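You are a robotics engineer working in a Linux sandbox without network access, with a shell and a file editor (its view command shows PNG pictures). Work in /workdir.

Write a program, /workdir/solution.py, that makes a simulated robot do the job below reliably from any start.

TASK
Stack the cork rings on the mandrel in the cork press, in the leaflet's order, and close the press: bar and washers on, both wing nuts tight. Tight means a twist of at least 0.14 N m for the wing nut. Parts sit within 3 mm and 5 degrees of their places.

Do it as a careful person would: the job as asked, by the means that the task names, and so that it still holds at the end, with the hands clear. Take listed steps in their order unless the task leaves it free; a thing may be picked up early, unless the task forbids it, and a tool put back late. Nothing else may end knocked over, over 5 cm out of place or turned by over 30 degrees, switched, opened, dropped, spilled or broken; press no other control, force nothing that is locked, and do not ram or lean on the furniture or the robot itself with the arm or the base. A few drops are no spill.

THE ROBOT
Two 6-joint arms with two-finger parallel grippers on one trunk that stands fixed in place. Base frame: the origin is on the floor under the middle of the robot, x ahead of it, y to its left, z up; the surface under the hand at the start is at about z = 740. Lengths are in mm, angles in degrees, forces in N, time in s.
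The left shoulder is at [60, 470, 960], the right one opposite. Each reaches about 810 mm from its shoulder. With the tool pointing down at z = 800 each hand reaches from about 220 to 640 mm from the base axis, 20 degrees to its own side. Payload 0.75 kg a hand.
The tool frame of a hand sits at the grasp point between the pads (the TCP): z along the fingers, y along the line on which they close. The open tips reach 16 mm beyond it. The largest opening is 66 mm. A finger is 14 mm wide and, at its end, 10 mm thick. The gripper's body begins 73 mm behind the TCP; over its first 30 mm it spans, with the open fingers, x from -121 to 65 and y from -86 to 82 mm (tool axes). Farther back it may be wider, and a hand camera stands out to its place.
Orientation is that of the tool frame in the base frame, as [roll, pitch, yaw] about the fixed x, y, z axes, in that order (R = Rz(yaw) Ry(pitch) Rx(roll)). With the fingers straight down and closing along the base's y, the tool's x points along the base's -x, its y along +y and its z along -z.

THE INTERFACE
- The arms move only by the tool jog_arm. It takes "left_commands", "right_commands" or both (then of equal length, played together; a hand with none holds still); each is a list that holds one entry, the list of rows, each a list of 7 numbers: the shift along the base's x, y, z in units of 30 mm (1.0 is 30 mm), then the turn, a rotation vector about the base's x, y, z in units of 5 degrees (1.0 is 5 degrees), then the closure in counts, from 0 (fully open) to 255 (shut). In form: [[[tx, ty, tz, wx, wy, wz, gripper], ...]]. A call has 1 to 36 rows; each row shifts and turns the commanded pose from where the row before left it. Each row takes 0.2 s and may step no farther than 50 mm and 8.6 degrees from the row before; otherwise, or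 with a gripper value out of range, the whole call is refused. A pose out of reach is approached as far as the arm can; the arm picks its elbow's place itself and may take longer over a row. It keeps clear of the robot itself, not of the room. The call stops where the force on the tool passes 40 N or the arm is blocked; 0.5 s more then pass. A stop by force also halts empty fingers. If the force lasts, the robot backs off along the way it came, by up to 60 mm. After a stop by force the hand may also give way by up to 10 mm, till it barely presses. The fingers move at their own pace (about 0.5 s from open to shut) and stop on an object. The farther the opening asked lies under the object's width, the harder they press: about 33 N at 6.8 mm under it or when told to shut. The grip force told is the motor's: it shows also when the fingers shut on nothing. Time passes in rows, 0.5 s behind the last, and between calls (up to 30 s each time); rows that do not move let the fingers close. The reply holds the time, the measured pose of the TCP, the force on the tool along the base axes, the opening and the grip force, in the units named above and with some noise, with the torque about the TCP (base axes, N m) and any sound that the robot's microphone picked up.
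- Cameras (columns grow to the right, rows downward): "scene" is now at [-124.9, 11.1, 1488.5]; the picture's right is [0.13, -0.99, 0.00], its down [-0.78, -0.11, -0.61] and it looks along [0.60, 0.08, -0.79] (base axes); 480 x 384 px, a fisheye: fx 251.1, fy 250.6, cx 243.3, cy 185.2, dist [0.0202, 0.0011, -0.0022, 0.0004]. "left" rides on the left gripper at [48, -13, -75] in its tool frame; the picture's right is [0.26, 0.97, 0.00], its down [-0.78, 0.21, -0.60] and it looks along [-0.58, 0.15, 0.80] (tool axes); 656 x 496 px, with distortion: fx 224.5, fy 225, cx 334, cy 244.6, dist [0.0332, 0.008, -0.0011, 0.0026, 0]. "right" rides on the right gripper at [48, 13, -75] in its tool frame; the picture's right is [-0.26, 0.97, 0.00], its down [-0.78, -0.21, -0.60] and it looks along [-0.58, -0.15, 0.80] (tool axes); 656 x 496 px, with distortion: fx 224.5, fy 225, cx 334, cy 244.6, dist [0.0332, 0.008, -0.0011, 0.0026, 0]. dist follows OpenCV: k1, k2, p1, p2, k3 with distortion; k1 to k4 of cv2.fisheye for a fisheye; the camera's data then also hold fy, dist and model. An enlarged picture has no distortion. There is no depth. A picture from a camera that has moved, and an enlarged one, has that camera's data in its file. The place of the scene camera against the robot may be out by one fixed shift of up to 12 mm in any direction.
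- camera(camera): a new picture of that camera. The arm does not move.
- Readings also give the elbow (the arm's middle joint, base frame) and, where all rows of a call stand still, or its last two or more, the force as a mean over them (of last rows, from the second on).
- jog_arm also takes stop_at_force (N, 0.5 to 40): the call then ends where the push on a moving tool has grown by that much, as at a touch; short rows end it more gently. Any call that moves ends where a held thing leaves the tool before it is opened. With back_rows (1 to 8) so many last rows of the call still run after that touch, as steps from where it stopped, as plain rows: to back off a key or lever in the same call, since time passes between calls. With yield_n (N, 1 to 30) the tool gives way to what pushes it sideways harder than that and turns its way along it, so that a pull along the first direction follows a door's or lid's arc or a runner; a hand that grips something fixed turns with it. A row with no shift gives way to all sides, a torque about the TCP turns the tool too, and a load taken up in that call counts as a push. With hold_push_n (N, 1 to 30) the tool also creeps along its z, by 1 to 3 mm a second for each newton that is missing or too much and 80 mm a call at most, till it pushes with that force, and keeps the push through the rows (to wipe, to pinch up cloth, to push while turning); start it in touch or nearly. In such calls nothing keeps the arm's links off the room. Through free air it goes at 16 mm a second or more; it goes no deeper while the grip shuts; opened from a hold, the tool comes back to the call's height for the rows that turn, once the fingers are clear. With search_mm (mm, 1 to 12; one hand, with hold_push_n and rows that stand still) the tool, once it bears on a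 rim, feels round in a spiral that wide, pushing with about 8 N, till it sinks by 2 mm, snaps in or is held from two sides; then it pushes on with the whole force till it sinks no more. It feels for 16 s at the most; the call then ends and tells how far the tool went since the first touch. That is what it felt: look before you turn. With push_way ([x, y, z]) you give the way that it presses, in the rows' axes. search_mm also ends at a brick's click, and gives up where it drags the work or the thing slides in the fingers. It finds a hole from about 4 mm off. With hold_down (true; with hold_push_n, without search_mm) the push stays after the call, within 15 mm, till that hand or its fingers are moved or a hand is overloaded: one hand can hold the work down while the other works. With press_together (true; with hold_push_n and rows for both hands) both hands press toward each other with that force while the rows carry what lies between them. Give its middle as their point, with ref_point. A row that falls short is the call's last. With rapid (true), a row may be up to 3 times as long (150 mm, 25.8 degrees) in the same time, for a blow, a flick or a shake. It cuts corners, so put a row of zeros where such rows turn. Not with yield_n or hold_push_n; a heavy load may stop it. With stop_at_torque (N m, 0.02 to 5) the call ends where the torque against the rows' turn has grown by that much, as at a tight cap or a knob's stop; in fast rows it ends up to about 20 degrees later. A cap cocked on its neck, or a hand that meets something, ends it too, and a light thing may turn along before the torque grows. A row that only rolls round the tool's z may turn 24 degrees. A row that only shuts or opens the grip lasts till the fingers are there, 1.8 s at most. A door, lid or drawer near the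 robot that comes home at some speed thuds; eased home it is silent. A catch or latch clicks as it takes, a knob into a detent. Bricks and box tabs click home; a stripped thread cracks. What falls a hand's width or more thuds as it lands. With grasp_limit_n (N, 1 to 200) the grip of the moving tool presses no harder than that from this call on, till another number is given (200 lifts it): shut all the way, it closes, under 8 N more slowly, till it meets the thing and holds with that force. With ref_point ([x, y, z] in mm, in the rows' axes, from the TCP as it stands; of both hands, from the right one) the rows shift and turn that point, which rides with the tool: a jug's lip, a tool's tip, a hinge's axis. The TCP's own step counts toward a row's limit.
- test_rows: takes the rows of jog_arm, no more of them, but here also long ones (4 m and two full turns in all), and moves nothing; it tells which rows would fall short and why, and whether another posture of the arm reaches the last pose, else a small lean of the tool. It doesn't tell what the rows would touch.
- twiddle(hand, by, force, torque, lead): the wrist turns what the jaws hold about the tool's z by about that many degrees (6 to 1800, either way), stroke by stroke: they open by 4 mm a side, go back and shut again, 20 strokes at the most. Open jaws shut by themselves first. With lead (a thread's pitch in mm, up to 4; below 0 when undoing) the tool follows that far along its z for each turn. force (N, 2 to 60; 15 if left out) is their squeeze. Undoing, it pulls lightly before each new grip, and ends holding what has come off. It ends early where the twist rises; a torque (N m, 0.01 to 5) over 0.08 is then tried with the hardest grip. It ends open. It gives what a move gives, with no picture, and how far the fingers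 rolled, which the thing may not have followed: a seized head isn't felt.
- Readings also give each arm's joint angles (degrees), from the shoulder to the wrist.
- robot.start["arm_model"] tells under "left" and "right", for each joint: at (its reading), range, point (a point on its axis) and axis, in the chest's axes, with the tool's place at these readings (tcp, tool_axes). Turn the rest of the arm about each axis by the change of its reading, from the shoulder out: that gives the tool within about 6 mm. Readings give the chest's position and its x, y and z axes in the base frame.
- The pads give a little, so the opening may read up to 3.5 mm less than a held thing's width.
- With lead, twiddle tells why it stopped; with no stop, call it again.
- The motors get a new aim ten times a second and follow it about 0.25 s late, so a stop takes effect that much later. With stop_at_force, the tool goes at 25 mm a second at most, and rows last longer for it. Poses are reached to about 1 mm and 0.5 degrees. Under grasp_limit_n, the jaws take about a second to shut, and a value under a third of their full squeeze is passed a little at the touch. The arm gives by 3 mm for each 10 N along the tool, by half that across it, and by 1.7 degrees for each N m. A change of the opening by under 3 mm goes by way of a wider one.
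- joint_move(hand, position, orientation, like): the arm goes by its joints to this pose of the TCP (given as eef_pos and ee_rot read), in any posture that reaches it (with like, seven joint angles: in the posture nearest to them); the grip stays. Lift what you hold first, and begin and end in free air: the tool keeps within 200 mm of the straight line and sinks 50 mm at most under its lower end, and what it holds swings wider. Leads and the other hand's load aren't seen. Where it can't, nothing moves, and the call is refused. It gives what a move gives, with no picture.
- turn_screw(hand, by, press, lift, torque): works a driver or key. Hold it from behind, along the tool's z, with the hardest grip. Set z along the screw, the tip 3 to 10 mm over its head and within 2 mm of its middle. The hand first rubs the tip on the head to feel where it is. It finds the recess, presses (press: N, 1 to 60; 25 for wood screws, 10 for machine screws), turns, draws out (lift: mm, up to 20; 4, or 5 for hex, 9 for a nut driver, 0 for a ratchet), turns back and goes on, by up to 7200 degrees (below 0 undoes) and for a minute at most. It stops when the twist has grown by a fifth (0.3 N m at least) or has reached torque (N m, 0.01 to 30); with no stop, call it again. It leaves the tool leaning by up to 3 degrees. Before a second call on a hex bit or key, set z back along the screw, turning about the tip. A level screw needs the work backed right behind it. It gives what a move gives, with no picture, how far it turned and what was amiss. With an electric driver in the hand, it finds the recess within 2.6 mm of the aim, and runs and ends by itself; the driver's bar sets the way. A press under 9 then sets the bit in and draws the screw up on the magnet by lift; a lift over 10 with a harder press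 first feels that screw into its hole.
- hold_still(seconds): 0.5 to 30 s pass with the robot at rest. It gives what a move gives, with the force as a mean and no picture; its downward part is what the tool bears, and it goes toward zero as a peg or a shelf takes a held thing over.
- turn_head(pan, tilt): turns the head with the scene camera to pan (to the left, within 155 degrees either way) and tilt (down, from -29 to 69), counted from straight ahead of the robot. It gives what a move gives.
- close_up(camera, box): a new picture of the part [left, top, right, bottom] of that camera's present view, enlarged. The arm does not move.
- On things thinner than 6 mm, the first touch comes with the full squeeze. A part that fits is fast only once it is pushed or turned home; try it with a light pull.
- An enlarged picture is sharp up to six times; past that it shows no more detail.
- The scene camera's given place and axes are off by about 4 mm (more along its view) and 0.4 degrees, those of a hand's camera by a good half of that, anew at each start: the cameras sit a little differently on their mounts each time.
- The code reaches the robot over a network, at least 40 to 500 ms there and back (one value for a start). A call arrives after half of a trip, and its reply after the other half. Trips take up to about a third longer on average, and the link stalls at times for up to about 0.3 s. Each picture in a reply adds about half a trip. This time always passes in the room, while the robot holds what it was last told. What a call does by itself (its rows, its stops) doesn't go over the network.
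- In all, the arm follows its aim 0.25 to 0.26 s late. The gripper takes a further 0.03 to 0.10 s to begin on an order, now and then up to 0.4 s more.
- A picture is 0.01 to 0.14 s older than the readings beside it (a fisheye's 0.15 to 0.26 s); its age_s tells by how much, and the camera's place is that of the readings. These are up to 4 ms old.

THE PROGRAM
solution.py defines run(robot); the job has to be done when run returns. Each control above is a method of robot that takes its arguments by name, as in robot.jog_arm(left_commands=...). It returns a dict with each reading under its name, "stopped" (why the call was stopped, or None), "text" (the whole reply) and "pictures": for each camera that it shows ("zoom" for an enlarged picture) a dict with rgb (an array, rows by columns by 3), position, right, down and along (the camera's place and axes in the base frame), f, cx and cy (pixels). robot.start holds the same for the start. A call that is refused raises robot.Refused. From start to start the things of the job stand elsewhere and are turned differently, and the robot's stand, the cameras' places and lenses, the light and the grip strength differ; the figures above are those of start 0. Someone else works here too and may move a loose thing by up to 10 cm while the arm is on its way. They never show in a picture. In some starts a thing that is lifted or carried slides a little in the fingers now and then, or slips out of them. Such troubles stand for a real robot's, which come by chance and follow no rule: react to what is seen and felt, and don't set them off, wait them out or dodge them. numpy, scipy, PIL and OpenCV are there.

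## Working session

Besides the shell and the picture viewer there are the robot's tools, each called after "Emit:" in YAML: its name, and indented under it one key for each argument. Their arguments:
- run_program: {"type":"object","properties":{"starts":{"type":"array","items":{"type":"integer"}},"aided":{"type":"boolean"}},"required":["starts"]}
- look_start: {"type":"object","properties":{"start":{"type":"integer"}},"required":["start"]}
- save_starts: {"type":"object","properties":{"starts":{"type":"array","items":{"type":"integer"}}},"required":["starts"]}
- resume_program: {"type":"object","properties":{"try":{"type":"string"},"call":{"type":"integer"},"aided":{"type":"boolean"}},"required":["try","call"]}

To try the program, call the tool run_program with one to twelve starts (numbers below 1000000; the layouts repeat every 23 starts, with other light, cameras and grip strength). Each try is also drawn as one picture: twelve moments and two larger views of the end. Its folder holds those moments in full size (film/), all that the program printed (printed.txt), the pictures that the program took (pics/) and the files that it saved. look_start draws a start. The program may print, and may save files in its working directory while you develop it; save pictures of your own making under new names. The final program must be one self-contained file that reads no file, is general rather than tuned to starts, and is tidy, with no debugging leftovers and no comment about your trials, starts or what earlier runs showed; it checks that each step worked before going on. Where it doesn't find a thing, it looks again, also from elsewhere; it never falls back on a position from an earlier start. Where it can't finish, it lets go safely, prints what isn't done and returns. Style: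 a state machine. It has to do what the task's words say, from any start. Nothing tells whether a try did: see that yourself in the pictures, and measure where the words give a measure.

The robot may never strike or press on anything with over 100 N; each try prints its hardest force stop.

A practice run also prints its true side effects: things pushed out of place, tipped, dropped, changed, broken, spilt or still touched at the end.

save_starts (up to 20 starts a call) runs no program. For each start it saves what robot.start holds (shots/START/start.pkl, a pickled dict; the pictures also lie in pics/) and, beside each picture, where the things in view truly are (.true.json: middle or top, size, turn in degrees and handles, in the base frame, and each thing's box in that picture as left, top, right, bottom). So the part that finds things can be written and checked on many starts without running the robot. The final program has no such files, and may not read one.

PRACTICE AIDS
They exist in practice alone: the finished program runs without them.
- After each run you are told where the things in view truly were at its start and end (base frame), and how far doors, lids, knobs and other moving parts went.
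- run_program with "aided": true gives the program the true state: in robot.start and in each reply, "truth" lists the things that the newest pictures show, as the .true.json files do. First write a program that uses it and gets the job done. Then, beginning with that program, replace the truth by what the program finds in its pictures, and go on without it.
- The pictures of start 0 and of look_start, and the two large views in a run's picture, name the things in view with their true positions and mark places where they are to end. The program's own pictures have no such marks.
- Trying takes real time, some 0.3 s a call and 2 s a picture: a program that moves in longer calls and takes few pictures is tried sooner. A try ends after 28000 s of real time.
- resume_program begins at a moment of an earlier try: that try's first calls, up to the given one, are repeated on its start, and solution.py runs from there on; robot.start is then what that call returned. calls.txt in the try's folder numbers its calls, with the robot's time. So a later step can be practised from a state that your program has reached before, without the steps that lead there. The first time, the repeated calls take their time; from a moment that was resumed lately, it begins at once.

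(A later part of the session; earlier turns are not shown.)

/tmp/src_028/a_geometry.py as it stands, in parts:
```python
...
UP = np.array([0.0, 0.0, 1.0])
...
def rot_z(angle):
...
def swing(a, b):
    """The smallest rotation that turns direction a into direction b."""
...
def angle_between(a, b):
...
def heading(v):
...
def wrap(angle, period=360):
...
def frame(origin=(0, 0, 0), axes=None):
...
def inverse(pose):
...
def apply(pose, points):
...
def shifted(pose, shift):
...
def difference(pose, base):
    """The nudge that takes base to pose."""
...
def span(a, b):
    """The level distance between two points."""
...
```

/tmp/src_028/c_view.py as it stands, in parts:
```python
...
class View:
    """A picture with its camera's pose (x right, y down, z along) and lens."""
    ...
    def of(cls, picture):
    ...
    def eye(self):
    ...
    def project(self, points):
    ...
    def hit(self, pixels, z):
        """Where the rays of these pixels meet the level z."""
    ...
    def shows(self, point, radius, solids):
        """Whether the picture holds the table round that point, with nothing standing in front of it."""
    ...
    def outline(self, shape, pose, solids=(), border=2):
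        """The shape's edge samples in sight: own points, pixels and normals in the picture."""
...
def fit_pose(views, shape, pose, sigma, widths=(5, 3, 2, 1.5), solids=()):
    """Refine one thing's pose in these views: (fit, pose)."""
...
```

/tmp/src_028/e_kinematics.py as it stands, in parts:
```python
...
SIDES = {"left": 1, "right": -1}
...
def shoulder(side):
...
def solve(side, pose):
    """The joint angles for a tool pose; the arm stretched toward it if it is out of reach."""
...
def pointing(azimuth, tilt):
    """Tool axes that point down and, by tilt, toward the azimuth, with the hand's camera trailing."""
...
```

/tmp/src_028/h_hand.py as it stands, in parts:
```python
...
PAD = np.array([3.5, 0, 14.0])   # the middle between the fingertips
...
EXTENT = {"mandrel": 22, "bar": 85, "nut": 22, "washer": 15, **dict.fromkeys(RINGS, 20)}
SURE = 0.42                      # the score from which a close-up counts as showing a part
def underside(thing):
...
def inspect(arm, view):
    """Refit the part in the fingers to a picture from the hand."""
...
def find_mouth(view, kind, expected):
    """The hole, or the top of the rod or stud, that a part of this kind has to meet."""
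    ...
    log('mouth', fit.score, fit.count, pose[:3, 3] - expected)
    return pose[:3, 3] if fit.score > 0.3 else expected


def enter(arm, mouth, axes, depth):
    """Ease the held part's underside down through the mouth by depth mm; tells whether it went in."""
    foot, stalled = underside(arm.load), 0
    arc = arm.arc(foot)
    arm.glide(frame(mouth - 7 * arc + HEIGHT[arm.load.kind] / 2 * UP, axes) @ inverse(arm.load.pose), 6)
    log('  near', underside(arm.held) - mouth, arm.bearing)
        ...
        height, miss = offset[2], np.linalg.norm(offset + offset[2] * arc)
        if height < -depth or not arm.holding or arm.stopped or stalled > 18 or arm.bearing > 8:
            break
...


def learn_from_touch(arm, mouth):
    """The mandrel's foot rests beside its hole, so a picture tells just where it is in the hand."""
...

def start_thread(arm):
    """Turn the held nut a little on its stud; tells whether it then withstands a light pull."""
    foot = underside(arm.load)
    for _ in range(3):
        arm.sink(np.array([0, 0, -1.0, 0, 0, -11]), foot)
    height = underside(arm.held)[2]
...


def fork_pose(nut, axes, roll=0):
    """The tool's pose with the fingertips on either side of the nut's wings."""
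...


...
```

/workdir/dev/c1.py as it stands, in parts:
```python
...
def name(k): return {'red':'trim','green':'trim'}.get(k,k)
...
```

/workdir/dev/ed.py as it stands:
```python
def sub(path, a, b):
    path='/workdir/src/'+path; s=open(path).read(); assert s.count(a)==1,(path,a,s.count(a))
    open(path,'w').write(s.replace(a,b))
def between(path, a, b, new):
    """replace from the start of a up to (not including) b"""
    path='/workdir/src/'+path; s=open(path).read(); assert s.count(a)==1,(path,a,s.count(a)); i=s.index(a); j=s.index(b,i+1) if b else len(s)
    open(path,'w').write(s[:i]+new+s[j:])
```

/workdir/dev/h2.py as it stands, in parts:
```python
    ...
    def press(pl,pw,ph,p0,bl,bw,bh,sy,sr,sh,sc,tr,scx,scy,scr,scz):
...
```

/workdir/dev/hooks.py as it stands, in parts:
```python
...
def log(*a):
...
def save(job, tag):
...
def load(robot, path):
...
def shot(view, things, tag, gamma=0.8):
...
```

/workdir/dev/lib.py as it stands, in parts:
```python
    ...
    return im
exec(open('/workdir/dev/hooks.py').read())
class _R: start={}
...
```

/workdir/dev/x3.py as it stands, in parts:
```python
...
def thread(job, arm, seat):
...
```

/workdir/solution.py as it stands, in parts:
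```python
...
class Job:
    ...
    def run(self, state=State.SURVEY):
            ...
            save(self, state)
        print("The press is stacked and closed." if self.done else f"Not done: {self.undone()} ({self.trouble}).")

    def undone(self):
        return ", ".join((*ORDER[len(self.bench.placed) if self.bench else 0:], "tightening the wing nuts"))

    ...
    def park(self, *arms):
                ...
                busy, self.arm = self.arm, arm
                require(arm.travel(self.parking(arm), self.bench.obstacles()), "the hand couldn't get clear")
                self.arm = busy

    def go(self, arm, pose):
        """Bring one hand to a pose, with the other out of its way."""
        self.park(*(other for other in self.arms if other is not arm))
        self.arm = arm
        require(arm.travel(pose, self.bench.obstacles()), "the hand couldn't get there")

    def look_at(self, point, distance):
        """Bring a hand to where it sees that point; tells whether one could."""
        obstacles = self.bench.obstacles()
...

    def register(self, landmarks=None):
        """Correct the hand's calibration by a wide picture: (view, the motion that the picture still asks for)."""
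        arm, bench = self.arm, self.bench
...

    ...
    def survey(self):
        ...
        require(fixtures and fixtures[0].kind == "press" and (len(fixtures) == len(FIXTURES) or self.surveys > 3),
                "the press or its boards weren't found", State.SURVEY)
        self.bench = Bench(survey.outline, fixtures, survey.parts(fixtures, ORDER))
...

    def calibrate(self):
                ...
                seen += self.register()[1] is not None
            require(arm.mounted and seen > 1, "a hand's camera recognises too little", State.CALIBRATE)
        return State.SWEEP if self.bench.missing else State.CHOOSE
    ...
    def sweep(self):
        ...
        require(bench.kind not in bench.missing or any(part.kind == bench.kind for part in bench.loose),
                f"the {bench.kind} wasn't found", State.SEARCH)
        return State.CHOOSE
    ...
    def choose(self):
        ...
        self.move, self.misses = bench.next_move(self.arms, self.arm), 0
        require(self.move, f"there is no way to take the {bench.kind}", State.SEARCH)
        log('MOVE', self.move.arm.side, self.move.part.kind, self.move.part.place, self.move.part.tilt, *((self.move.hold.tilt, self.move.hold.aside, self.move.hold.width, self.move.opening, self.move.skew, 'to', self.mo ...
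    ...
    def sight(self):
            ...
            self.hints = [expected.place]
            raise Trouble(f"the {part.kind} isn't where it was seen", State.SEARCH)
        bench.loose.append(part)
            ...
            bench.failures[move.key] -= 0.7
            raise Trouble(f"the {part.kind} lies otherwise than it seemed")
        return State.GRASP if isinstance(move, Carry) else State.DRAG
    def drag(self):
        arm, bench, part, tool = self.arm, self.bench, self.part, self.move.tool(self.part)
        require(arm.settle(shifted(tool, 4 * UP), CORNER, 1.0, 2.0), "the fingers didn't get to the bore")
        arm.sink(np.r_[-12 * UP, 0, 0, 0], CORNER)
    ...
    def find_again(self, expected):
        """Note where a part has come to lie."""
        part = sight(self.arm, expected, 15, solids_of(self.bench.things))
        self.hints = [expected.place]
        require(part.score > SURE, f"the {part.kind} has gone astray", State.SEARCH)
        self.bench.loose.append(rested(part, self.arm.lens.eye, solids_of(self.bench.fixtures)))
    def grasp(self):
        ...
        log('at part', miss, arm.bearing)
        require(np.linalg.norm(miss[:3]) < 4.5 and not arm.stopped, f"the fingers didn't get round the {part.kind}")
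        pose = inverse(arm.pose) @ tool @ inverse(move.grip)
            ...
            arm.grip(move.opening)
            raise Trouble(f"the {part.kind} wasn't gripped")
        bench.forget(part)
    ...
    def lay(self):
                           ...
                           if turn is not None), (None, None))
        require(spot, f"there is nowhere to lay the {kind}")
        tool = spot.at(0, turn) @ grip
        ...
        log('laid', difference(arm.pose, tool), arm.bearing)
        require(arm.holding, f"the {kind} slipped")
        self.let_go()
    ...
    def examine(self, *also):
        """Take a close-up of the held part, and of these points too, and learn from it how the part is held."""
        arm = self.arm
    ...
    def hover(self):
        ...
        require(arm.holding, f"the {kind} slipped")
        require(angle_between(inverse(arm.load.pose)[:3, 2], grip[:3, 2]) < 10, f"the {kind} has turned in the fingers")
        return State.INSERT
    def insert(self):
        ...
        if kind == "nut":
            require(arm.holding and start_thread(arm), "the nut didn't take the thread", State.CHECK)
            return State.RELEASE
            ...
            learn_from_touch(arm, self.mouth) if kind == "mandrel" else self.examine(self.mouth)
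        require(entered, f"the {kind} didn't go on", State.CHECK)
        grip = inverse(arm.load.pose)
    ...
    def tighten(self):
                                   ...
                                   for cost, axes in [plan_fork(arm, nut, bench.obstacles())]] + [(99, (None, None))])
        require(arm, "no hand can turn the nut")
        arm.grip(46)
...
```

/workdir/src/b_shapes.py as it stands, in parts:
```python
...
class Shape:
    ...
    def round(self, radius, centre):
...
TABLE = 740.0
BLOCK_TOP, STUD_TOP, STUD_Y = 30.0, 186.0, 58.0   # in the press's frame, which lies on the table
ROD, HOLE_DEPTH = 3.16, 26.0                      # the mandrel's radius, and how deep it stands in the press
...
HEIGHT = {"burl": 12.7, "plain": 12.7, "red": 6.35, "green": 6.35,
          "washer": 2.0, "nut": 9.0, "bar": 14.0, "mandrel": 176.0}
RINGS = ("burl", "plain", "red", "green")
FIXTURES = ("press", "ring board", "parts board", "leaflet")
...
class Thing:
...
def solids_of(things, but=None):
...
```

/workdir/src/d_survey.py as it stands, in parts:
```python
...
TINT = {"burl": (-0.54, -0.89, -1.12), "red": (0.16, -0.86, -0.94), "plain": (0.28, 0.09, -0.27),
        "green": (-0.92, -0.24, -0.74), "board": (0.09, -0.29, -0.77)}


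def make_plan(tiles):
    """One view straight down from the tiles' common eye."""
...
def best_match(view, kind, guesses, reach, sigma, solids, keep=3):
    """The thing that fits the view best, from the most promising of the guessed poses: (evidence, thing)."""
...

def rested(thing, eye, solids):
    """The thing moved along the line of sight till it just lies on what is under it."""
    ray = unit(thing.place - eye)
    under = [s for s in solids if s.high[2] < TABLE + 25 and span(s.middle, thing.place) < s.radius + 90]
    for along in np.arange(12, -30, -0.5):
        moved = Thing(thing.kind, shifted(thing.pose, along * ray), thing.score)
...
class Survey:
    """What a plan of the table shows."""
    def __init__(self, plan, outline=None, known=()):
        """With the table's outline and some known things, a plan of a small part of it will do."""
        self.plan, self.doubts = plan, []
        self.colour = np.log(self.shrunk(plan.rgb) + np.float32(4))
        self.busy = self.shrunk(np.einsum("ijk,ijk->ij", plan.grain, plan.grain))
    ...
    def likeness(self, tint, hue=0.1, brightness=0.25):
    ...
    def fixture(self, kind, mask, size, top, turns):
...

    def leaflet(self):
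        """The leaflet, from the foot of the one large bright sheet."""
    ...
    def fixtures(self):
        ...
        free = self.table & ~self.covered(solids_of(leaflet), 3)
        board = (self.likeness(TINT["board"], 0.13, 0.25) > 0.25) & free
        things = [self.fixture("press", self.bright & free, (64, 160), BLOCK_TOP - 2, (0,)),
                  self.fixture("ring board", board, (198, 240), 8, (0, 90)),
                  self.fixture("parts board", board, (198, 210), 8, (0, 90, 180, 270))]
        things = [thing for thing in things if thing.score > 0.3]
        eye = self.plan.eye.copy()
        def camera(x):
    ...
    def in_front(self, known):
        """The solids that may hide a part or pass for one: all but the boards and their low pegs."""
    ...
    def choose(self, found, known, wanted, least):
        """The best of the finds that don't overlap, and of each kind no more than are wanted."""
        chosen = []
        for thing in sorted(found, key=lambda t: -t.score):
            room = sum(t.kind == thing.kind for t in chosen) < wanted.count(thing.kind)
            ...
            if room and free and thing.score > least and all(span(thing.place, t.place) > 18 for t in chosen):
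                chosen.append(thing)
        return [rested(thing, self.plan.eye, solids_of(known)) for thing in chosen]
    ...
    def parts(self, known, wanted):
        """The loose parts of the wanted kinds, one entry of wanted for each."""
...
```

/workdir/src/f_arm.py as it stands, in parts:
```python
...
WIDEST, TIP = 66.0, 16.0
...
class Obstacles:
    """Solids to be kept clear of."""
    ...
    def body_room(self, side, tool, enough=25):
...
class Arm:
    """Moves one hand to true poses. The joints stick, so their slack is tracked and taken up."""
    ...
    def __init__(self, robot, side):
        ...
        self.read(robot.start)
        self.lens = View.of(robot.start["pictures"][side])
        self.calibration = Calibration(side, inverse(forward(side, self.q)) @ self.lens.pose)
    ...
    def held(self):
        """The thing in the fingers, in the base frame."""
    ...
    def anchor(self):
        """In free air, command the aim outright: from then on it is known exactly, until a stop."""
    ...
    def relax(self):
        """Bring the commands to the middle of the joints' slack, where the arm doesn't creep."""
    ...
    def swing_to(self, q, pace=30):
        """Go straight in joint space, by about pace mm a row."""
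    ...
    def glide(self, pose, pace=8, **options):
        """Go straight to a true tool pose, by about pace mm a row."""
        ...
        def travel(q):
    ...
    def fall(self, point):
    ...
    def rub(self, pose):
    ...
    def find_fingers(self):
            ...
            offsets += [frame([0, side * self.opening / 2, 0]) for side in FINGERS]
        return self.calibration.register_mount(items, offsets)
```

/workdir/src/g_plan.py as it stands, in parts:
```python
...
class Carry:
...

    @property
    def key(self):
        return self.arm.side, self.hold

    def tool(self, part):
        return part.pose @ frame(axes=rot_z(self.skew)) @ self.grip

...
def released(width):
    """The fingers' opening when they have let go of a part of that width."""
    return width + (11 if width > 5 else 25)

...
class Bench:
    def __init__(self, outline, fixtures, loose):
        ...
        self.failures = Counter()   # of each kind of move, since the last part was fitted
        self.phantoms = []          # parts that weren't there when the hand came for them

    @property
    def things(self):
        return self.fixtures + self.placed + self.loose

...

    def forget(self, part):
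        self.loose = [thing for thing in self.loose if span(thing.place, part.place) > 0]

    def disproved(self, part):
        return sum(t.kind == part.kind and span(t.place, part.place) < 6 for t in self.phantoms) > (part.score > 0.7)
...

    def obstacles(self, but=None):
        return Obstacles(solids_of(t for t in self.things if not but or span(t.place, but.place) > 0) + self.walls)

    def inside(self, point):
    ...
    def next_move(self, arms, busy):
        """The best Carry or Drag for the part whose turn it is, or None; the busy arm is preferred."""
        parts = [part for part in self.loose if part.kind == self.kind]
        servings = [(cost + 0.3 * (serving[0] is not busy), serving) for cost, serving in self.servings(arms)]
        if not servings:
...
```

```bash
cd /workdir/dev; python3 - <<'E'
from ed import *
G='g_plan.py'
sub(G,'return width + (11 if width > 5 else 25)','return width + (11 if width > 25 else 16)')
sub(G,'''        self.phantoms = []          # parts that weren't there when the hand came for them
''','''        self.phantoms = []          # parts that weren't there when the hand came for them
        self.unsure = []            # a part that was let go of in the press and hasn't been seen there yet
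''')
sub(G,'return self.fixtures + self.placed + self.loose','return self.fixtures + self.placed + self.unsure + self.loose')
sub(G,'''    def disproved(self, part):''','''    def note(self, part):
        """Take in a part that a hand has seen, set down on what is under it; gives it as noted."""
        pose = part.pose if part.tilt > 4 else frame(part.place, swing(part.pose[:3, 2], UP) @ part.pose[:3, :3])
        self.loose.append(rested(Thing(part.kind, pose, part.score), part.place + UP, solids_of(self.things), 3, 3))
        return self.loose[-1]

    def disproved(self, part):''')
D='d_survey.py'
sub(D,'''def rested(thing, eye, solids):
    """The thing moved along the line of sight till it just lies on what is under it."""''','''def rested(thing, eye, solids, farther=12, nearer=30):
    """The thing moved along the line of sight, by so much at most, till it just lies on what is under it."""''')
sub(D,'np.arange(12, -30, -0.5)','np.arange(farther, -nearer, -0.5)')
sub(D,'''        self.plan, self.doubts = plan, []
''','''        self.plan, self.doubts, self.least = plan, [], 0.55 * bool(known)
''')
between(D,'''        chosen = []
        for thing in sorted(found''','''                chosen.append(thing)''','''        chosen, taken = [], [solid for solid in self.in_front(known) if solid.high[2] > TABLE + 5]
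        for thing in sorted(found, key=lambda t: -t.score):
            room = sum(t.kind == thing.kind for t in chosen) < wanted.count(thing.kind)
            free = all(own.gap(solid) > -3.5 for solid in taken for own in thing.solids)
            if room and free and thing.score > max(least, self.least) and all(span(thing.place, t.place) > 18 for t in chosen):
''')
sub(D,'''        board = (self.likeness(TINT["board"], 0.13, 0.25) > 0.25) & free
        things = [self.fixture("press", self.bright & free, (64, 160), BLOCK_TOP - 2, (0,)),
                  self.fixture("ring board", board, (198, 240), 8, (0, 90)),
                  self.fixture("parts board", board, (198, 210), 8, (0, 90, 180, 270))]
''','''        things = [self.fixture("press", self.bright & free, (64, 160), BLOCK_TOP - 2, (0,)),
                  *(self.board(kind, free) for kind in BOARDS)]
''')
sub(D,'''    def leaflet(self):''','''    def board(self, kind, free):
        size, turns = BOARDS[kind]
        return self.fixture(kind, (self.likeness(TINT["board"], 0.13, 0.25) > 0.25) & free, size, 8, turns)

    def revisit(self, fixture, solids):
        """A known fixture where it now stands: a board may have been moved."""
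        if fixture.kind not in BOARDS:
            return fixture
        if fit_pose([self.plan], fixture.shape, fixture.pose, [1, 1, 0, 0, 0, 0.3], (3, 2, 1.5), solids)[0].score > 0.45:
            return fixture
        found = self.board(fixture.kind, self.table)
        foot = self.plan.hit(self.plan.project(found.place), TABLE)
        return Thing(found.kind, frame(foot, rot_z(heading(found.pose[:3, 0])))) if found.score > 0.5 else fixture

    def leaflet(self):''')
sub(D,'''        "green": (-0.92, -0.24, -0.74), "board": (0.09, -0.29, -0.77)}
''','''        "green": (-0.92, -0.24, -0.74), "board": (0.09, -0.29, -0.77)}
# The boards' sizes, and the turns in which they look alike in outline.
BOARDS = {"ring board": ((198, 240), (0, 90)), "parts board": ((198, 210), (0, 90, 180, 270))}
''')
H='h_hand.py'
sub(H,'return pose[:3, 3] if fit.score > 0.3 else expected','return pose[:3, 3] if fit.score > 0.3 and span(pose[:3, 3], expected) < 8 else expected')
sub(H,'''def enter(arm, mouth, axes, depth):
    """Ease the held part's underside down through the mouth by depth mm; tells whether it went in."""
    foot, stalled = underside(arm.load), 0
    arc = arm.arc(foot)
''','''def enter(arm, mouth, axes, depth, push):
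    """Ease the held part's underside down through the mouth by depth mm; tells whether it went in."""
    foot, stalled = underside(arm.load), 0
    arc = arm.fall(foot) / -arm.fall(foot)[2]
''')
sub(H,'stalled > 18 or arm.bearing > 8:','stalled > 18 or arm.bearing > (push if stalled else 8):')
sub(H,'''



def start_thread''','''

def start_thread''')
between(H,'def fork_pose(',None,'''def sight_fitted(arm, part, solids):
    """What a close-up shows of a part in the press; a nut may be turned any way."""
    if part.kind == "nut":
        view = arm.look([part.place], 30)
        guesses = [part.pose @ frame(axes=rot_z(yaw)) for yaw in range(0, 180, 10)]
        found = best_match(view, "nut", guesses, 4, [2, 2, 2, 2, 2, 8], (), 6)[1]
    else:
        view = arm.look([underside(part) + HOLE_DEPTH * (part.kind == "mandrel") * UP], EXTENT[part.kind] + 15)
        found = best_match(view, part.kind, [part.pose], 5, [2, 2, 2, 2, 2, 3], solids)[1]
    log('fitted', part.kind, found.score, found.place - part.place, found.place[2], found.tilt, wrap(heading(found.pose[:3, 0]), 180))
    shot(view, [found], 'fitted')
    return found


# ---------------------------------------------------------------------------------------------
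# Turning a wing nut: the half-open fingers stand astride its wings, like a fork, and the wrist rolls.
# ---------------------------------------------------------------------------------------------

FORK_SHUT, FORK_OPEN = 20, 46   # the fingers' openings astride the wings and clear of them
BACKLASH = 44                   # how far the fork rolls before it meets the wings
STROKE_END = 120                # the wrist's roll at the end of a stroke
WRIST_STIFFNESS = 0.084         # N m for each degree that the wrist's roll falls behind its command


def fork_pose(nut, axes, roll=0):
    """The tool's pose with the fingertips on either side of the nut's wings."""
    return frame(nut.place + 2.5 * UP, axes @ rot_z(roll)) @ frame(-TIP * UP)


def plan_fork(arm, nut, obstacles):
    """The best axes for this arm's hand to turn the nut with: (cost, axes)."""
    def crowding(_, axes):
        return max(body_cost(obstacles.body_room(arm.side, fork_pose(nut, axes, roll))) for roll in range(-90, 121, 30))

    stances = [((tilt / 20) ** 2, pointing(heading(nut.place - shoulder(arm.side)), tilt)) for tilt in range(0, 36, 3)]
    return best_posture(arm, [(price, backed(fork_pose(nut, axes), 15), axes) for price, axes in stances], crowding)


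def straddle(arm, nut, axes):
    """Set the fork astride the nut's wings; gives the wrist's roll at which it will meet them, or None."""
    def along_wings():
        return arm.q[5] + heading(nut.pose[:3, 0] @ arm.pose[:3, :3])

    def miss():
        return apply(arm.pose, TIP * UP) - apply(fork_pose(nut, axes), TIP * UP)

    wings = wrap(along_wings() + 30, 180) - 30
    arm.roll(max(wings, -100) - arm.q[5])
    if np.hypot(*miss()[:2]) > 1.8 or abs(miss()[2]) > 2.5:
        arm.settle(fork_pose(nut, axes, heading(arm.pose[:3, 0] @ axes)), TIP * UP, 0.8, 1.2)
        arm.relax()
    log('fork', wings, arm.q, miss(), arm.bearing)
    if np.linalg.norm(miss()) > 5 or arm.stopped or not arm.grip(FORK_SHUT) or arm.opening > FORK_SHUT + 3:
        return None
    return wings + BACKLASH


def wind(arm, contact, most):
    """Roll the fork on from before its contact, step by step, till the twist is that great; gives the twist."""
    def lag():
        return wrap(solve(arm.side, arm.aim) - arm.q)[5]

    arm.roll(contact - 14 - arm.q[5], 12)
    free, twist = lag(), 0
    while arm.q[5] < STROKE_END and twist < most and arm.roll(2 if twist > 0.1 else 6, 4):
        twist = (lag() - free) * WRIST_STIFFNESS
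        log('  twist', arm.q[5], twist, free, arm.torque @ arm.pose[:3, 2], arm.opening)
    return twist
''')
E
cat > ../src/i_job.py <<'E'
# ---------------------------------------------------------------------------------------------
# The job, as a state machine.
# ---------------------------------------------------------------------------------------------

ENTRY = {"mandrel": 7, "bar": 5, "washer": 3.5, "nut": 2, **dict.fromkeys(RINGS, 7)}
IN_PLACE = {"mandrel": 0.35, "bar": 0.5, "washer": 0.45, "nut": 0.35, **dict.fromkeys(RINGS, 0.5)}   # least scores
TIGHT = 0.35    # N m; the wrist's friction leaves the nut's true twist somewhat under this
PATIENCE = 30   # plans and troubles for one step of the job before giving up


class State(Enum):
    SURVEY = auto()      # find the things with the scene camera
    CALIBRATE = auto()   # learn where each hand truly is
    SEARCH = auto()      # look again for missing parts with the scene camera
    SWEEP = auto()       # look for them from the hands
    CHOOSE = auto()      # plan the next move
    SIGHT = auto()       # go to the part and look at it closely
    DRAG = auto()        # draw it to where it can be taken
    GRASP = auto()       # take it
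    LAY = auto()         # lay it down on the table
    HOVER = auto()       # bring it over its rod or hole
    INSERT = auto()      # ease it in
    RELEASE = auto()     # let go of it
    CHECK = auto()       # see that it is in its place
    RECHECK = auto()     # look for it there from elsewhere
    TIGHTEN = auto()     # bring a hand over a wing nut
    STROKE = auto()      # give the nut half a turn
    VERIFY = auto()      # look the closed press over
    RECOVER = auto()     # get clear after a step went wrong
    FINISH = auto()      # let go and clear the hands
    END = auto()


# Where to go on after a trouble in a state, if not by choosing anew.
RESUME = {State.SURVEY: State.SURVEY, State.CALIBRATE: State.CALIBRATE, State.SEARCH: State.SEARCH,
          State.INSERT: State.RECHECK, State.RELEASE: State.RECHECK, State.CHECK: State.RECHECK,
          State.RECHECK: State.RECHECK, State.TIGHTEN: State.TIGHTEN, State.STROKE: State.TIGHTEN,
          State.VERIFY: State.VERIFY}


class Trouble(Exception):
    """A step didn't work; then is the state in which to go on, if not the usual one."""

    def __init__(self, complaint, then=None):
        super().__init__(complaint)
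        self.then = then


def require(condition, complaint, then=None):
    if not condition:
        raise Trouble(complaint, then)


@dataclass
class Winding:
    """How far the work on one wing nut has got."""
    nut: Thing
    seated: float   # the height at which it will bear on its washer
    turned: float = 0
    tight: bool = False

    @property
    def gap(self):
        return self.nut.place[2] - self.seated


class Job:
    def __init__(self, robot):
        self.robot = robot
        self.arms = [Arm(robot, side) for side in SIDES]
        self.arm = self.arms[0]                      # the one at work
        self.bench = self.vantage = None             # vantage is the scene camera's corrected pose
        self.move = self.part = None                 # the move in hand, and its part as last seen
        self.seat = self.turn = self.mouth = None    # the seat as the hand sees it
        self.misses = self.level = 0                 # failed tries at the seat, and how much higher they felt it
        self.hints = []                              # where missing parts may be
        self.windings, self.stance = [], None        # the nut in work comes first; the hand's axes over it
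        self.complaint = self.resume = None
        self.efforts, self.done = 0, False

    def run(self, state=State.SURVEY):
        while state is not State.END:
            log('STATE', state.name)
            try:
                state = getattr(self, state.name.lower())()
            except (Trouble, self.robot.Refused, np.linalg.LinAlgError, cv2.error) as error:
                log('TROUBLE', error if isinstance(error, Trouble) else traceback.format_exc())
                self.complaint = error
                if state is not State.RECOVER:
                    self.resume = getattr(error, "then", None) or RESUME.get(state, State.CHOOSE)
                state = State.END if state is State.FINISH else State.RECOVER
            save(self, state)
        print("The press is stacked and closed." if self.done else f"Not done: {self.undone()} ({self.complaint}).")

    def undone(self):
        return ", ".join((*ORDER[len(self.bench.placed) if self.bench else 0:], "tightening the wing nuts"))

    def persevere(self):
        self.efforts += 1
        require(self.efforts <= PATIENCE, self.complaint or "it takes too many moves")

    # Looking ------------------------------------------------------------------------------------

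    @staticmethod
    def parking(arm):
        return frame([230, 440 * SIDES[arm.side], 1090], pointing(0, 0))

    def park(self, *arms):
        for arm in arms:
            if arm.off(self.parking(arm)) > 50:
                busy, self.arm = self.arm, arm
                arm.travel(self.parking(arm), self.bench.obstacles())
                require(arm.off(self.parking(arm)) < 50, "the hand couldn't get clear")
                self.arm = busy

    def go(self, arm, pose):
        """Bring one hand to a pose, with the other out of its way."""
        self.park(*(other for other in self.arms if other is not arm))
        self.arm = arm
        require(arm.travel(pose, self.bench.obstacles()), "the hand couldn't get there")

    def handiest(self, plan):
        """The arm for which a plan comes cheapest, and that plan; the one at work is preferred."""
        options = [(cost + 0.5 * (arm is not self.arm), (arm, way)) for arm in self.arms for cost, way in [plan(arm)]]
        return cheapest(options)[1] or (None, None)

    def look_at(self, point, distance):
        """Bring a hand to where it sees that point; tells whether one could."""
        arm, pose = self.handiest(lambda arm: plan_look(arm, point, distance, self.bench.obstacles()))
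        if arm:
            self.go(arm, pose)
            arm.grip(WIDEST)
        return arm is not None

    def register(self, landmarks=None):
        """Correct the hand's calibration by a wide picture: (view, the motion that the picture still asks for)."""
        arm, bench = self.arm, self.bench
        landmarks = landmarks or [t for t in bench.fixtures + bench.loose
                                  if t.kind in FIXTURES[:3] or t.kind in RINGS and t.tilt < 4]
        view = arm.look()
        log('register', arm.pose[:3, 3])
        motion = arm.calibration.register(view, arm.q, landmarks, solids_of(bench.things))
        log('      ->', arm.pose[:3, 3], motion is not None)
        return view, np.eye(4) if motion is None else motion, motion is not None

    def overview(self):
        """A plan of the table from close-ups of the scene camera."""
        boxes = [[u, v, u + 84, v + 84] for v in (105, 182) for u in range(36, 345, 77)]
        return make_plan([View.of(self.robot.close_up(camera="scene", box=box)["pictures"]["zoom"]) for box in boxes])

    def survey(self):
        for arm in self.arms:
            arm.swing_to(solve(arm.side, self.parking(arm)))
        self.robot.turn_head(pan=(0, 14, -14)[self.efforts % 3], tilt=48)
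        survey = Survey(self.overview())
        fixtures = survey.fixtures()
        require(fixtures and fixtures[0].kind == "press" and (len(fixtures) == len(FIXTURES) or self.efforts > 2),
                "the press or its boards weren't found")
        self.bench = Bench(survey.outline, fixtures, survey.parts(fixtures, ORDER))
        self.vantage, self.hints = survey.plan.pose, survey.doubts
        log('loose', [(t.kind, *np.round(t.place).tolist(), round(t.tilt), round(float(t.score), 2)) for t in self.bench.loose], 'missing', self.bench.missing)
        return State.CALIBRATE

    def calibrate(self):
        x, y, _ = self.bench.press.place
        for arm in self.arms:
            sign, seen = SIDES[arm.side], 0
            for dx, dy, z, azimuth, tilt, roll in ((-170, 170, 1030, 0, 0, 0), (-120, 230, 1010, -55, 20, 10),
                                                   (-190, 60, 1010, 25, 15, -25), (-120, 200, 1000, -20, 40, 0)):
                place = [max(x + dx, 280), sign * np.clip(sign * y + dy, 0, 450), z]
                self.go(arm, frame(place, pointing(sign * azimuth, tilt) @ rot_z(sign * roll)))
                arm.mounted = arm.mounted or arm.find_fingers()
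                seen += self.register()[2]
            require(arm.mounted and seen > 1, "a hand's camera recognises too little")
        return State.SWEEP if self.bench.missing else State.CHOOSE

    def search(self):
        bench = self.bench
        self.park(*self.arms)
        plan = self.overview()
        plan.pose = self.vantage
        survey = Survey(plan)
        bench.fixtures = [survey.revisit(thing, solids_of(bench.things, thing)) for thing in bench.fixtures]
        found = survey.parts(bench.fixtures + bench.placed, ORDER[len(bench.placed):])
        bench.update(found)
        self.hints += survey.doubts
        log('found', [(t.kind, *np.round(t.place).tolist(), round(t.tilt), round(float(t.score), 2)) for t in found], 'missing', bench.missing)
        shot(survey.plan, found + bench.fixtures[:3], 'search')
        return State.SWEEP if bench.missing else State.CHOOSE

    def sweep(self):
        bench, obstacles = self.bench, self.bench.obstacles()
        points = bench.likely_places(self.hints)
        self.hints = []
        while points and bench.missing:
            point = points.pop(0)
            if self.look_at(point, 170):
                self.register()
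                view = self.arm.look([point], 130)
                found = Survey(make_plan([view]), bench.outline, bench.things).parts(bench.things, bench.missing)
                bench.loose += [part for part in found if not bench.disproved(part)]
                log('swept', point, [(t.kind, *np.round(t.place).tolist(), round(t.tilt), round(float(t.score), 2)) for t in found])
                shot(view, found, 'sweep')
                points = [point for point in points if not view.shows(point, 25, obstacles.solids)]
        if not bench.candidates:
            self.efforts += PATIENCE // 3
            raise Trouble(f"the {bench.kind} wasn't found", State.SEARCH)
        return State.CHOOSE

    # Fetching -----------------------------------------------------------------------------------

    def choose(self):
        bench = self.bench
        self.persevere()
        if len(bench.placed) == len(ORDER):
            seated = bench.placed[-3].place[2] + (HEIGHT["washer"] + HEIGHT["nut"]) / 2
            self.windings = [Winding(nut, seated) for nut in bench.placed[:-3:-1]]
            return State.TIGHTEN
        if not bench.candidates:
            return State.SEARCH
        self.move, self.misses, self.level = bench.next_move(self.arms, self.arm), 0, 0
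        require(self.move, f"there is no way to take the {bench.kind}", State.SEARCH)
        log('MOVE', self.move.arm.side, self.move.part.kind, self.move.part.place, self.move.part.tilt, *((self.move.hold.tilt, self.move.hold.aside, self.move.hold.width, self.move.opening, self.move.skew, 'to', self.move.seat.pose[:3, 3]) if isinstance(self.move, Carry) else ('DRAG', self.move.shift)))
        return State.SIGHT

    def sight(self):
        bench, move = self.bench, self.move
        arm, expected = move.arm, move.part
        bench.failures[move.key] += 1
        arm.grip(move.opening)
        self.go(arm, approach(expected.kind, move.tool(expected)))
        self.register()
        bench.forget(expected)
        self.part = part = sight(arm, expected, 12, solids_of(bench.things))
        if part.score < SURE:
            bench.phantoms.append(expected)
            bench.failures[move.key] -= 0.7
            self.hints = [expected.place]
            raise Trouble(f"the {part.kind} isn't where it was seen", State.SEARCH)
        noted, change = bench.note(part), difference(part.pose, expected.pose)
        if (np.linalg.norm(change[:3]) > 6 or np.linalg.norm(change[3:]) > 9
                or isinstance(move, Carry) and move.room(noted, bench.obstacles(noted)) < 0):
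            bench.failures[move.key] -= 0.7
            raise Trouble(f"the {part.kind} lies otherwise than it seemed")
        return State.GRASP if isinstance(move, Carry) else State.DRAG

    def drag(self):
        arm, bench, part, tool = self.arm, self.bench, self.part, self.move.tool(self.part)
        require(arm.settle(shifted(tool, 4 * UP), CORNER, 1.0, 2.0), "the fingers didn't get to the bore")
        arm.set_down(shifted(tool, -2 * UP), CORNER)
        log('hooked', apply(arm.pose, CORNER) - part.place, arm.bearing)
        shot(arm.look([part.place], 40), [part], 'hooked')
        arm.rub(shifted(arm.pose, self.move.shift))
        moved = bench.flat(part.kind, apply(arm.pose, CORNER))
        log('dragged', apply(arm.pose, CORNER) - part.place, arm.bearing)
        bench.forget(part)
        arm.glide(shifted(arm.pose, 35 * UP))
        arm.grip(FORK_OPEN)
        self.find_again(moved)
        return State.CHOOSE

    def find_again(self, expected):
        """Note where a part has come to lie."""
        part = sight(self.arm, expected, 15, solids_of(self.bench.things))
        self.hints = [expected.place]
        require(part.score > SURE, f"the {part.kind} has gone astray", State.SEARCH)
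        self.bench.note(part)

    def grasp(self):
        arm, bench, move, part = self.arm, self.bench, self.move, self.part
        require(arm.glide(approach(part.kind, move.tool(part), 0.25)), "the hand met something")
        closer = sight(arm, part, 3, solids_of(bench.others(part)))
        if closer.score > SURE and angle_between(closer.pose[:3, 2], part.pose[:3, 2]) < 8:
            part = closer
        tool = move.tool(part)
        if move.grounded:
            arm.settle(shifted(tool, 2 * UP), PAD, 0.8, 2)
            arm.set_down(tool, PAD)
        else:
            arm.settle(tool, PAD, 1.2, 1.0)
        miss = difference(arm.pose @ frame(PAD), tool @ frame(PAD))
        log('at part', miss, arm.bearing)
        require(np.hypot(*miss[:2]) < 3.5 and abs(miss[2]) < 3.5 and np.linalg.norm(miss[3:]) < 5 and not arm.stopped,
                f"the fingers didn't get round the {part.kind}")
        pose = inverse(arm.pose) @ tool @ inverse(move.grip)
        pose[1, 3] = 0
        arm.grip(0)
        arm.load, arm.width = Thing(part.kind, pose), move.hold.width
        log('gripped', arm.opening, arm.squeeze)
        if arm.holding:
            arm.glide(shifted(arm.pose, (45 if part.kind == "mandrel" else 25) * UP), 6)
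        if not arm.holding:
            arm.load = None
            arm.grip(move.opening)
            raise Trouble(f"the {part.kind} wasn't gripped")
        bench.forget(self.part)
        return State.HOVER if move.seat.depth else State.LAY

    def lay(self):
        arm, bench, move = self.arm, self.bench, self.move
        kind, obstacles = arm.load.kind, self.bench.obstacles()
        self.examine()
        planned = [] if move.seat.depth else [move.seat]
        for spot in planned + bench.spots(kind, arm, kind == "mandrel" or move.hold in SHIFTING)[:200]:
            grip = laid(kind, inverse(arm.load.pose), spot)
            turn = plan_place(arm, move.hold, grip, spot, obstacles)[1]
            if turn is not None:
                break
        else:
            raise Trouble(f"there is nowhere to lay the {kind}")
        tool = spot.at(0, turn) @ grip
        self.go(arm, shifted(tool, 30 * UP))
        self.register()
        arm.glide(shifted(tool, 6 * UP))
        arm.set_down(tool, PAD)
        log('laid', difference(arm.pose, tool), arm.bearing)
        require(arm.holding, f"the {kind} slipped")
        arm.relax()
        self.let_go()
        arm.glide(approach(kind, arm.pose))
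        bench.failures[move.key] -= 0.8 * (spot in planned)
        self.find_again(Thing(kind, spot.at(0, turn)))
        return State.CHOOSE

    def examine(self, *also):
        """Take a close-up of the held part, and of these points too, and learn from it how the part is held."""
        arm = self.arm
        require(arm.holding, f"the {arm.load.kind} slipped")
        view = arm.look([underside(arm.held), *also], EXTENT[arm.load.kind] + 4)
        inspect(arm, view)
        shot(view, [arm.held], 'held')
        return view

    def let_go(self):
        self.arm.load = None
        self.arm.grip(released(self.arm.width))

    # Fitting ------------------------------------------------------------------------------------

    def hover(self):
        arm, bench, seat = self.arm, self.bench, self.move.seat
        kind, grip = arm.load.kind, inverse(arm.load.pose)
        self.turn = plan_place(arm, self.move.hold, grip, seat, bench.obstacles())[1]
        tilt = heading(-grip[2, [2, 0]])
        if self.turn is None or kind != "mandrel" and not (-15 < tilt < 63 and abs(grip[2, 1]) < 0.3):
            return State.LAY
        pose = seat.at(seat.depth + HOVER, self.turn) @ grip
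        self.go(arm, pose @ frame([0, 35 * SIDES[arm.side] * (kind == "bar"), 0]))
        require(arm.holding, f"the {kind} slipped")
        view, motion, _ = self.register([bench.press])
        shot(view, [Thing("press", motion @ bench.press.pose)], 'wide') if kind not in RINGS else 0
        self.seat = seat.moved(motion)
        self.mouth = underside(Thing(kind, self.seat.at(seat.depth + self.level)))
        if kind == "bar":
            inspect(arm, view)
            shot(view, [arm.held], 'held')
        else:
            self.mouth = find_mouth(self.examine(self.mouth), kind, self.mouth)
        require(angle_between(inverse(arm.load.pose)[:3, 2], grip[:3, 2]) < 10, f"the {kind} has turned in the fingers")
        return State.INSERT

    def insert(self):
        arm, kind, seat = self.arm, self.arm.load.kind, self.seat
        push = min(arm.FREE + 1.5 * self.misses, 8) if kind in RINGS else 8
        entered = enter(arm, self.mouth, seat.at(0, self.turn)[:3, :3], ENTRY[kind], push)
        require(arm.holding, f"the {kind} slipped")
        if kind == "nut":
            require(start_thread(arm), "the nut didn't take the thread")
            return State.RELEASE
        if kind == "mandrel" and not entered:
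            learn_from_touch(arm, self.mouth)
        elif kind in RINGS or not entered:
            felt = 0 if entered else underside(arm.held)[2] - self.mouth[2]
            self.level = np.clip(self.level + 0.6 * felt, -2, 2)
            self.examine(self.mouth)
            entered = entered and arm.held.tilt < 14 and span(underside(arm.held), self.mouth) < 7
        require(entered, f"the {kind} didn't go on")
        grip = inverse(arm.load.pose)
        height = descent(arm.side, self.move.hold, grip, self.move.seat, self.turn, self.bench.obstacles())[1]
        height = seat.depth - ENTRY[kind] - 5 if height is None and kind in RINGS else height or 0
        arm.glide(seat.at(height, self.turn) @ grip, 8, touch=True)
        log('down', height, arm.held.place - seat.pose[:3, 3], arm.bearing)
        for _ in range(3):
            offset = arm.held.place - seat.at(height)[:3, 3]
            high = offset[2] > 1.5 and height == 0 and arm.bearing < arm.PRESSING
            if high or np.hypot(*offset[:2]) > 1.2 and kind in RINGS:
                arm.sink(np.r_[-offset, 0, 0, 0], underside(arm.load), 2 * high)
                log('home', arm.held.place - seat.pose[:3, 3], arm.bearing)
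        require(kind != "bar" or offset[2] < 8, "the bar doesn't go down over the mandrel")
        return State.RELEASE

    def release(self):
        arm, kind = self.arm, self.bench.kind
        arm.relax()
        self.let_go()
        self.bench.unsure = [self.fitted(self.move.seat)]
        if kind in RINGS:
            away = shifted(arm.pose, max(self.mouth[2] + 28 - arm.pose[2, 3], 20) * UP)
        else:
            away = backed(arm.pose, 70 if kind == "mandrel" else 35)
        require(arm.glide(away, 12), "the hand met something")
        return State.CHECK

    def fitted(self, seat):
        """The part in hand as it stands when it is on that seat; a nut has only just taken its thread."""
        return Thing(self.bench.kind, seat.at(seat.depth * (self.bench.kind == "nut"), self.turn))

    def confirm(self, seat):
        """Count the part as placed if the hand sees it on that seat."""
        bench, part = self.bench, self.fitted(seat)
        found = sight_fitted(self.arm, part, solids_of(bench.fixtures + bench.placed))
        if found.score < IN_PLACE[part.kind] or abs(found.place[2] - part.place[2]) > 5:
            return False
        log('PLACED', part.kind, len(bench.placed) + 1, found.score, difference(found.pose, part.pose))
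        bench.placed.append(self.fitted(self.move.seat))
        bench.failures.clear()
        bench.unsure, self.efforts = [], 0
        return True

    def check(self):
        return State.CHOOSE if self.confirm(self.seat) else State.RECHECK

    def recheck(self):
        bench, seat = self.bench, self.move.seat
        part = self.fitted(seat)
        bench.unsure = [part]
        point = underside(part) + min(HEIGHT[part.kind], 40) * UP
        for distance in (60, 110):
            if self.look_at(point, distance) and self.confirm(seat.moved(self.register([bench.press])[1])):
                return State.CHOOSE
        bench.unsure, self.hints = [], [part.place]
        raise Trouble(f"the {part.kind} isn't in its place", State.SEARCH)

    # Closing ------------------------------------------------------------------------------------

    def tighten(self):
        self.persevere()
        nut = self.windings[0].nut
        arm, self.stance = self.handiest(lambda arm: plan_fork(arm, nut, self.bench.obstacles()))
        require(arm, "no hand can turn the nut")
        arm.grip(FORK_OPEN)
        self.go(arm, shifted(fork_pose(nut, self.stance), 35 * UP))
        arm.anchor()
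        self.register([self.bench.press])
        return State.STROKE

    def stroke(self):
        arm, (work, other) = self.arm, self.windings
        nut = sight_fitted(arm, work.nut, ())
        if nut.score < 0.3:
            work.tight = False
            self.misses += 1
            self.lose(work.nut) if self.misses > 2 else None
            raise Trouble("the nut isn't seen on its stud")
        work.nut, self.misses = nut, 0
        contact = straddle(arm, nut, self.stance)
        require(contact is not None, "the fingers didn't get astride the nut")
        if work.gap > 2.5 and work.turned < 1500 and arm.roll(STROKE_END - arm.q[5], stop_at_torque=0.15):
            twist = 0
        else:
            if arm.stopped:
                arm.roll(-25, 8)
                arm.anchor()
            twist = wind(arm, max(contact, arm.q[5] + 20), TIGHT)
        turned = max(arm.q[5] - contact, 0)
        work.turned += turned
        work.tight = twist >= TIGHT
        other.tight = other.tight and turned < 30
        log('STROKE', work.nut.place[1], 'gap', work.gap, 'turned', turned, work.turned, 'twist', twist)
        arm.roll(-12, 6)
        arm.grip(FORK_OPEN)
        require(not arm.stopped and work.turned < 4000, "the nut doesn't get tight")
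        if not work.tight and (other.tight or work.gap > 2.2 or work.turned < other.turned + 270):
            return State.STROKE
        arm.glide(shifted(arm.pose, 35 * UP))
        self.windings.reverse()
        return State.VERIFY if work.tight and other.tight else State.TIGHTEN

    def lose(self, nut):
        """A nut has come off its stud, so it is to be found and put on again."""
        bench = self.bench
        bench.placed = bench.placed[:-2] + [max(bench.placed[-2:], key=lambda thing: span(thing.place, nut.place))]
        self.hints = [nut.place]
        raise Trouble("a nut has come off its stud", State.SEARCH)

    def verify(self):
        bench = self.bench
        bar = next(part for part in bench.placed if part.kind == "bar")
        require(self.look_at(bar.place, 90), "no hand can look at the bar")
        motion = self.register([bench.press])[1]
        found = sight_fitted(self.arm, Thing("bar", motion @ bar.pose), solids_of(bench.fixtures))
        offset = difference(found.pose, motion @ bar.pose)
        log('VERIFY', found.score, offset, [w.gap for w in self.windings])
        self.done = (found.score > 0.4 and abs(offset[2]) < 4.5 and found.tilt < 5
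                     and all(work.gap < 4.5 for work in self.windings))
        self.complaint = "the bar or a nut isn't down in its place"
        return State.FINISH

    # Troubles -----------------------------------------------------------------------------------

    def recover(self):
        arm, slipped = self.arm, self.arm.load and not self.arm.holding
        self.efforts += 1
        if self.efforts > PATIENCE + 4:
            return State.FINISH
        lowest = underside(arm.held) if arm.holding else apply(arm.pose, TIP * UP)
        if slipped:
            self.hints = [arm.held.place]
            self.let_go()
        elif self.resume is State.TIGHTEN:
            arm.grip(FORK_OPEN)
        if lowest[2] < 975:
            on_rod = self.mouth is not None and span(lowest, self.mouth) < 30
            arm.glide(shifted(arm.pose, max(25, on_rod and self.mouth[2] + 12 - lowest[2]) * UP), 8)
        if arm.load:
            self.misses += 1
            tries = 10 if arm.load.kind == "mandrel" else 5
            return State.HOVER if self.move.seat.depth and self.misses < tries and self.efforts < PATIENCE else State.LAY
        if self.efforts > PATIENCE:
            return State.FINISH
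        return State.SEARCH if slipped and self.resume is State.CHOOSE else self.resume

    def finish(self):
        arm = self.arm
        if arm.holding:
            arm.glide(shifted(arm.pose, (TABLE - arm.pose[2, 3]) * UP), 4, stop_at_force=12)
            self.let_go()
            arm.glide(shifted(arm.pose, 50 * UP))
        if self.bench:
            self.park(arm, *self.arms)
        return State.END
E
python3 - <<'E'
import sys; sys.path.insert(0,'/workdir/dev')
from ed import *
G='g_plan.py'
sub(G,'''    @property
    def missing(self):''','''    @property
    def candidates(self):
        return [part for part in self.loose if part.kind == self.kind]

    @property
    def missing(self):''')
sub(G,'''    def obstacles(self, but=None):
        return Obstacles(solids_of(t for t in self.things if not but or span(t.place, but.place) > 0) + self.walls)
''','''    def obstacles(self, but=None):
        return Obstacles(solids_of(self.others(but) if but else self.things) + self.walls)
''')
sub(G,'''    def forget(self, part):
        self.loose = [thing for thing in self.loose if span(thing.place, part.place) > 0]
''','''    def others(self, part):
        return [thing for thing in self.things if span(thing.place, part.place) > 0.01]

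    def forget(self, part):
        self.loose = [thing for thing in self.loose if span(thing.place, part.place) > 0.01]
''')
sub(G,'''        parts = [part for part in self.loose if part.kind == self.kind]
        servings =''','''        parts = self.candidates
        servings =''')
E
cat /tmp/bash_jobs.1000/6292ad737a29/stdout
```

```text
(no output)
```

```bash
ps aux --sort=-%cpu | head -4 | cut -c1-150
```

```text
USER       PID %CPU %MEM    VSZ   RSS TTY      STAT START   TIME COMMAND
```

```bash
cat /tmp/bash_jobs.1000/6292ad737a29/stdout /tmp/bash_jobs.1000/6292ad737a29/stderr
```

```text
0 [473.  20.]  ma:r43 re:l49(4.0) ba:l34 wa:r20 wa:NOPART nu:r40(4.6) nu:DRAGr[  26. -148.](8.9) nu:r40 76s
1 [427.  15.]  ma:r43 ba:r24 wa:r10 wa:r30 nu:r20 nu:r30 85s
2 [476.  24.]  ma:r43 ba:r43 wa:r20 wa:l40(3.3) nu:l20 nu:r20 64s
3 [418. -30.]  ma:r43 re:DRAGl[ 5. 30.](4.0) ba:r12 wa:r10 wa:r20 nu:r10 nu:r20 99s
4 [527. -35.]  ma:r43 gr:l43(3.6) pl:DRAGl[-5. 30.](6.9) ba:r34(3.7) wa:r20 wa:r40(3.5) nu:r20 nu:r15*(6.0)>R nu:l30 62s
5 [477. -79.]  ma:r43 re:l25(3.6)>R pl:l15>R pl:l15>R pl:l25>R pl:l49(5.3) ba:r12 wa:r10 wa:NOPART nu:r10 nu:DRAGr[-28.  10.](7.5) nu:r40 112s
6 [ 436. -129.]  ma:r43 pl:l15>R bu:l15>R ba:r12 wa:r0 wa:r10 nu:r0 nu:NOPART 74s
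7 [380. -35.]  ma:r43 ba:r12 wa:l10 wa:r0 nu:r40(4.8) nu:NOPART 84s
8 [423.  71.]  ma:r43 ba:r34a25 wa:r20 wa:NOPART nu:r20 nu:r10(3.4)>R nu:l10 85s
9 [482.  26.]  ma:r43 pl:DRAGl[ 21. 118.](6.5) ba:r0(3.3)>R ba:l34 wa:r20 wa:NOPART nu:r20 nu:r40(4.5) 63s
10 [423. -30.]  ma:r43 ba:r24 wa:r10 wa:r20 nu:r0 nu:r20 62s
11 [473. 219.]  ma:r25(3.8)>R ma:l43 ba:l43a25(3.8) wa:l0 wa:l10 nu:l40(3.5) nu:r30*(4.0)>R nu:l0 95s
12 [477.  25.]  ma:r43 pl:l43(3.6) ba:r34a25 wa:r20 wa:r0(3.2)>R wa:l10 nu:r20 nu:r-20*(5.7)>L nu:r0*(5.2)>L nu:r-38*(4.8)>R nu:l20 62s
13 [ 430. -180.]  ma:r43 bu:l15(3.2)>R pl:l15>R pl:l34(3.4)>R re:l34(4.5)>R bu:l0>R ba:r0 wa:r0 wa:r10 nu:r0 nu:r0 104s
14 [423. -32.]  ma:r43 ba:r12 wa:r0 wa:r30 nu:r20 nu:r30 62s
15 [422. -30.]  ma:r43 ba:r24a25 wa:r10 wa:NOPART nu:r0 nu:r30(4.0) 60s
16 [431. -35.]  ma:r43 ba:NOPICK wa:r10 wa:DRAGr[  21. -118.](8.8) wa:r30 nu:r0 nu:NOPICK 80s
17 [477. 127.]  ma:r35(3.6)>R ma:l55(4.2) ba:l24 wa:r10>R wa:l10 wa:r10(3.0)>R wa:l20 nu:l0 nu:r40 79s
18 [475.  23.]  ma:r43 ba:l24 wa:r20 wa:r10>R wa:l20 nu:r20 nu:r40(3.4) 50s
19 [480. -80.]  ma:r43 bu:l15(3.6)>R gr:l15>R pl:l15>R pl:DRAGr[ 16. -89.](7.5) ba:r24 wa:r10 wa:DRAGr[ 16. -89.](10.2) wa:r30 nu:r10 nu:r20 109s
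20 [472. -81.]  ma:r43 bu:l15(3.3)>R ba:r0(3.2)>R ba:r12 wa:r10 wa:r20 nu:r10 nu:r20 83s
21 [476. -79.]  ma:r43 bu:l15(3.6)>R bu:l25(3.6)>R pl:l15>R gr:l15>R pl:l15>R pl:l43(3.7) pl:r49(4.4) ba:r0>R ba:r24 wa:r30 wa:NOPART nu:r10 nu:r20 92s
22 [529. -31.]  ma:r43 bu:l49(3.6) bu:DRAGr[ 16. -89.](6.6) ba:r34a25(4.4) wa:r20 wa:r40(3.3) nu:r20 nu:r49(4.7) 51s

real	15m33.383s
user	29m53.751s
sys	0m0.565s
```

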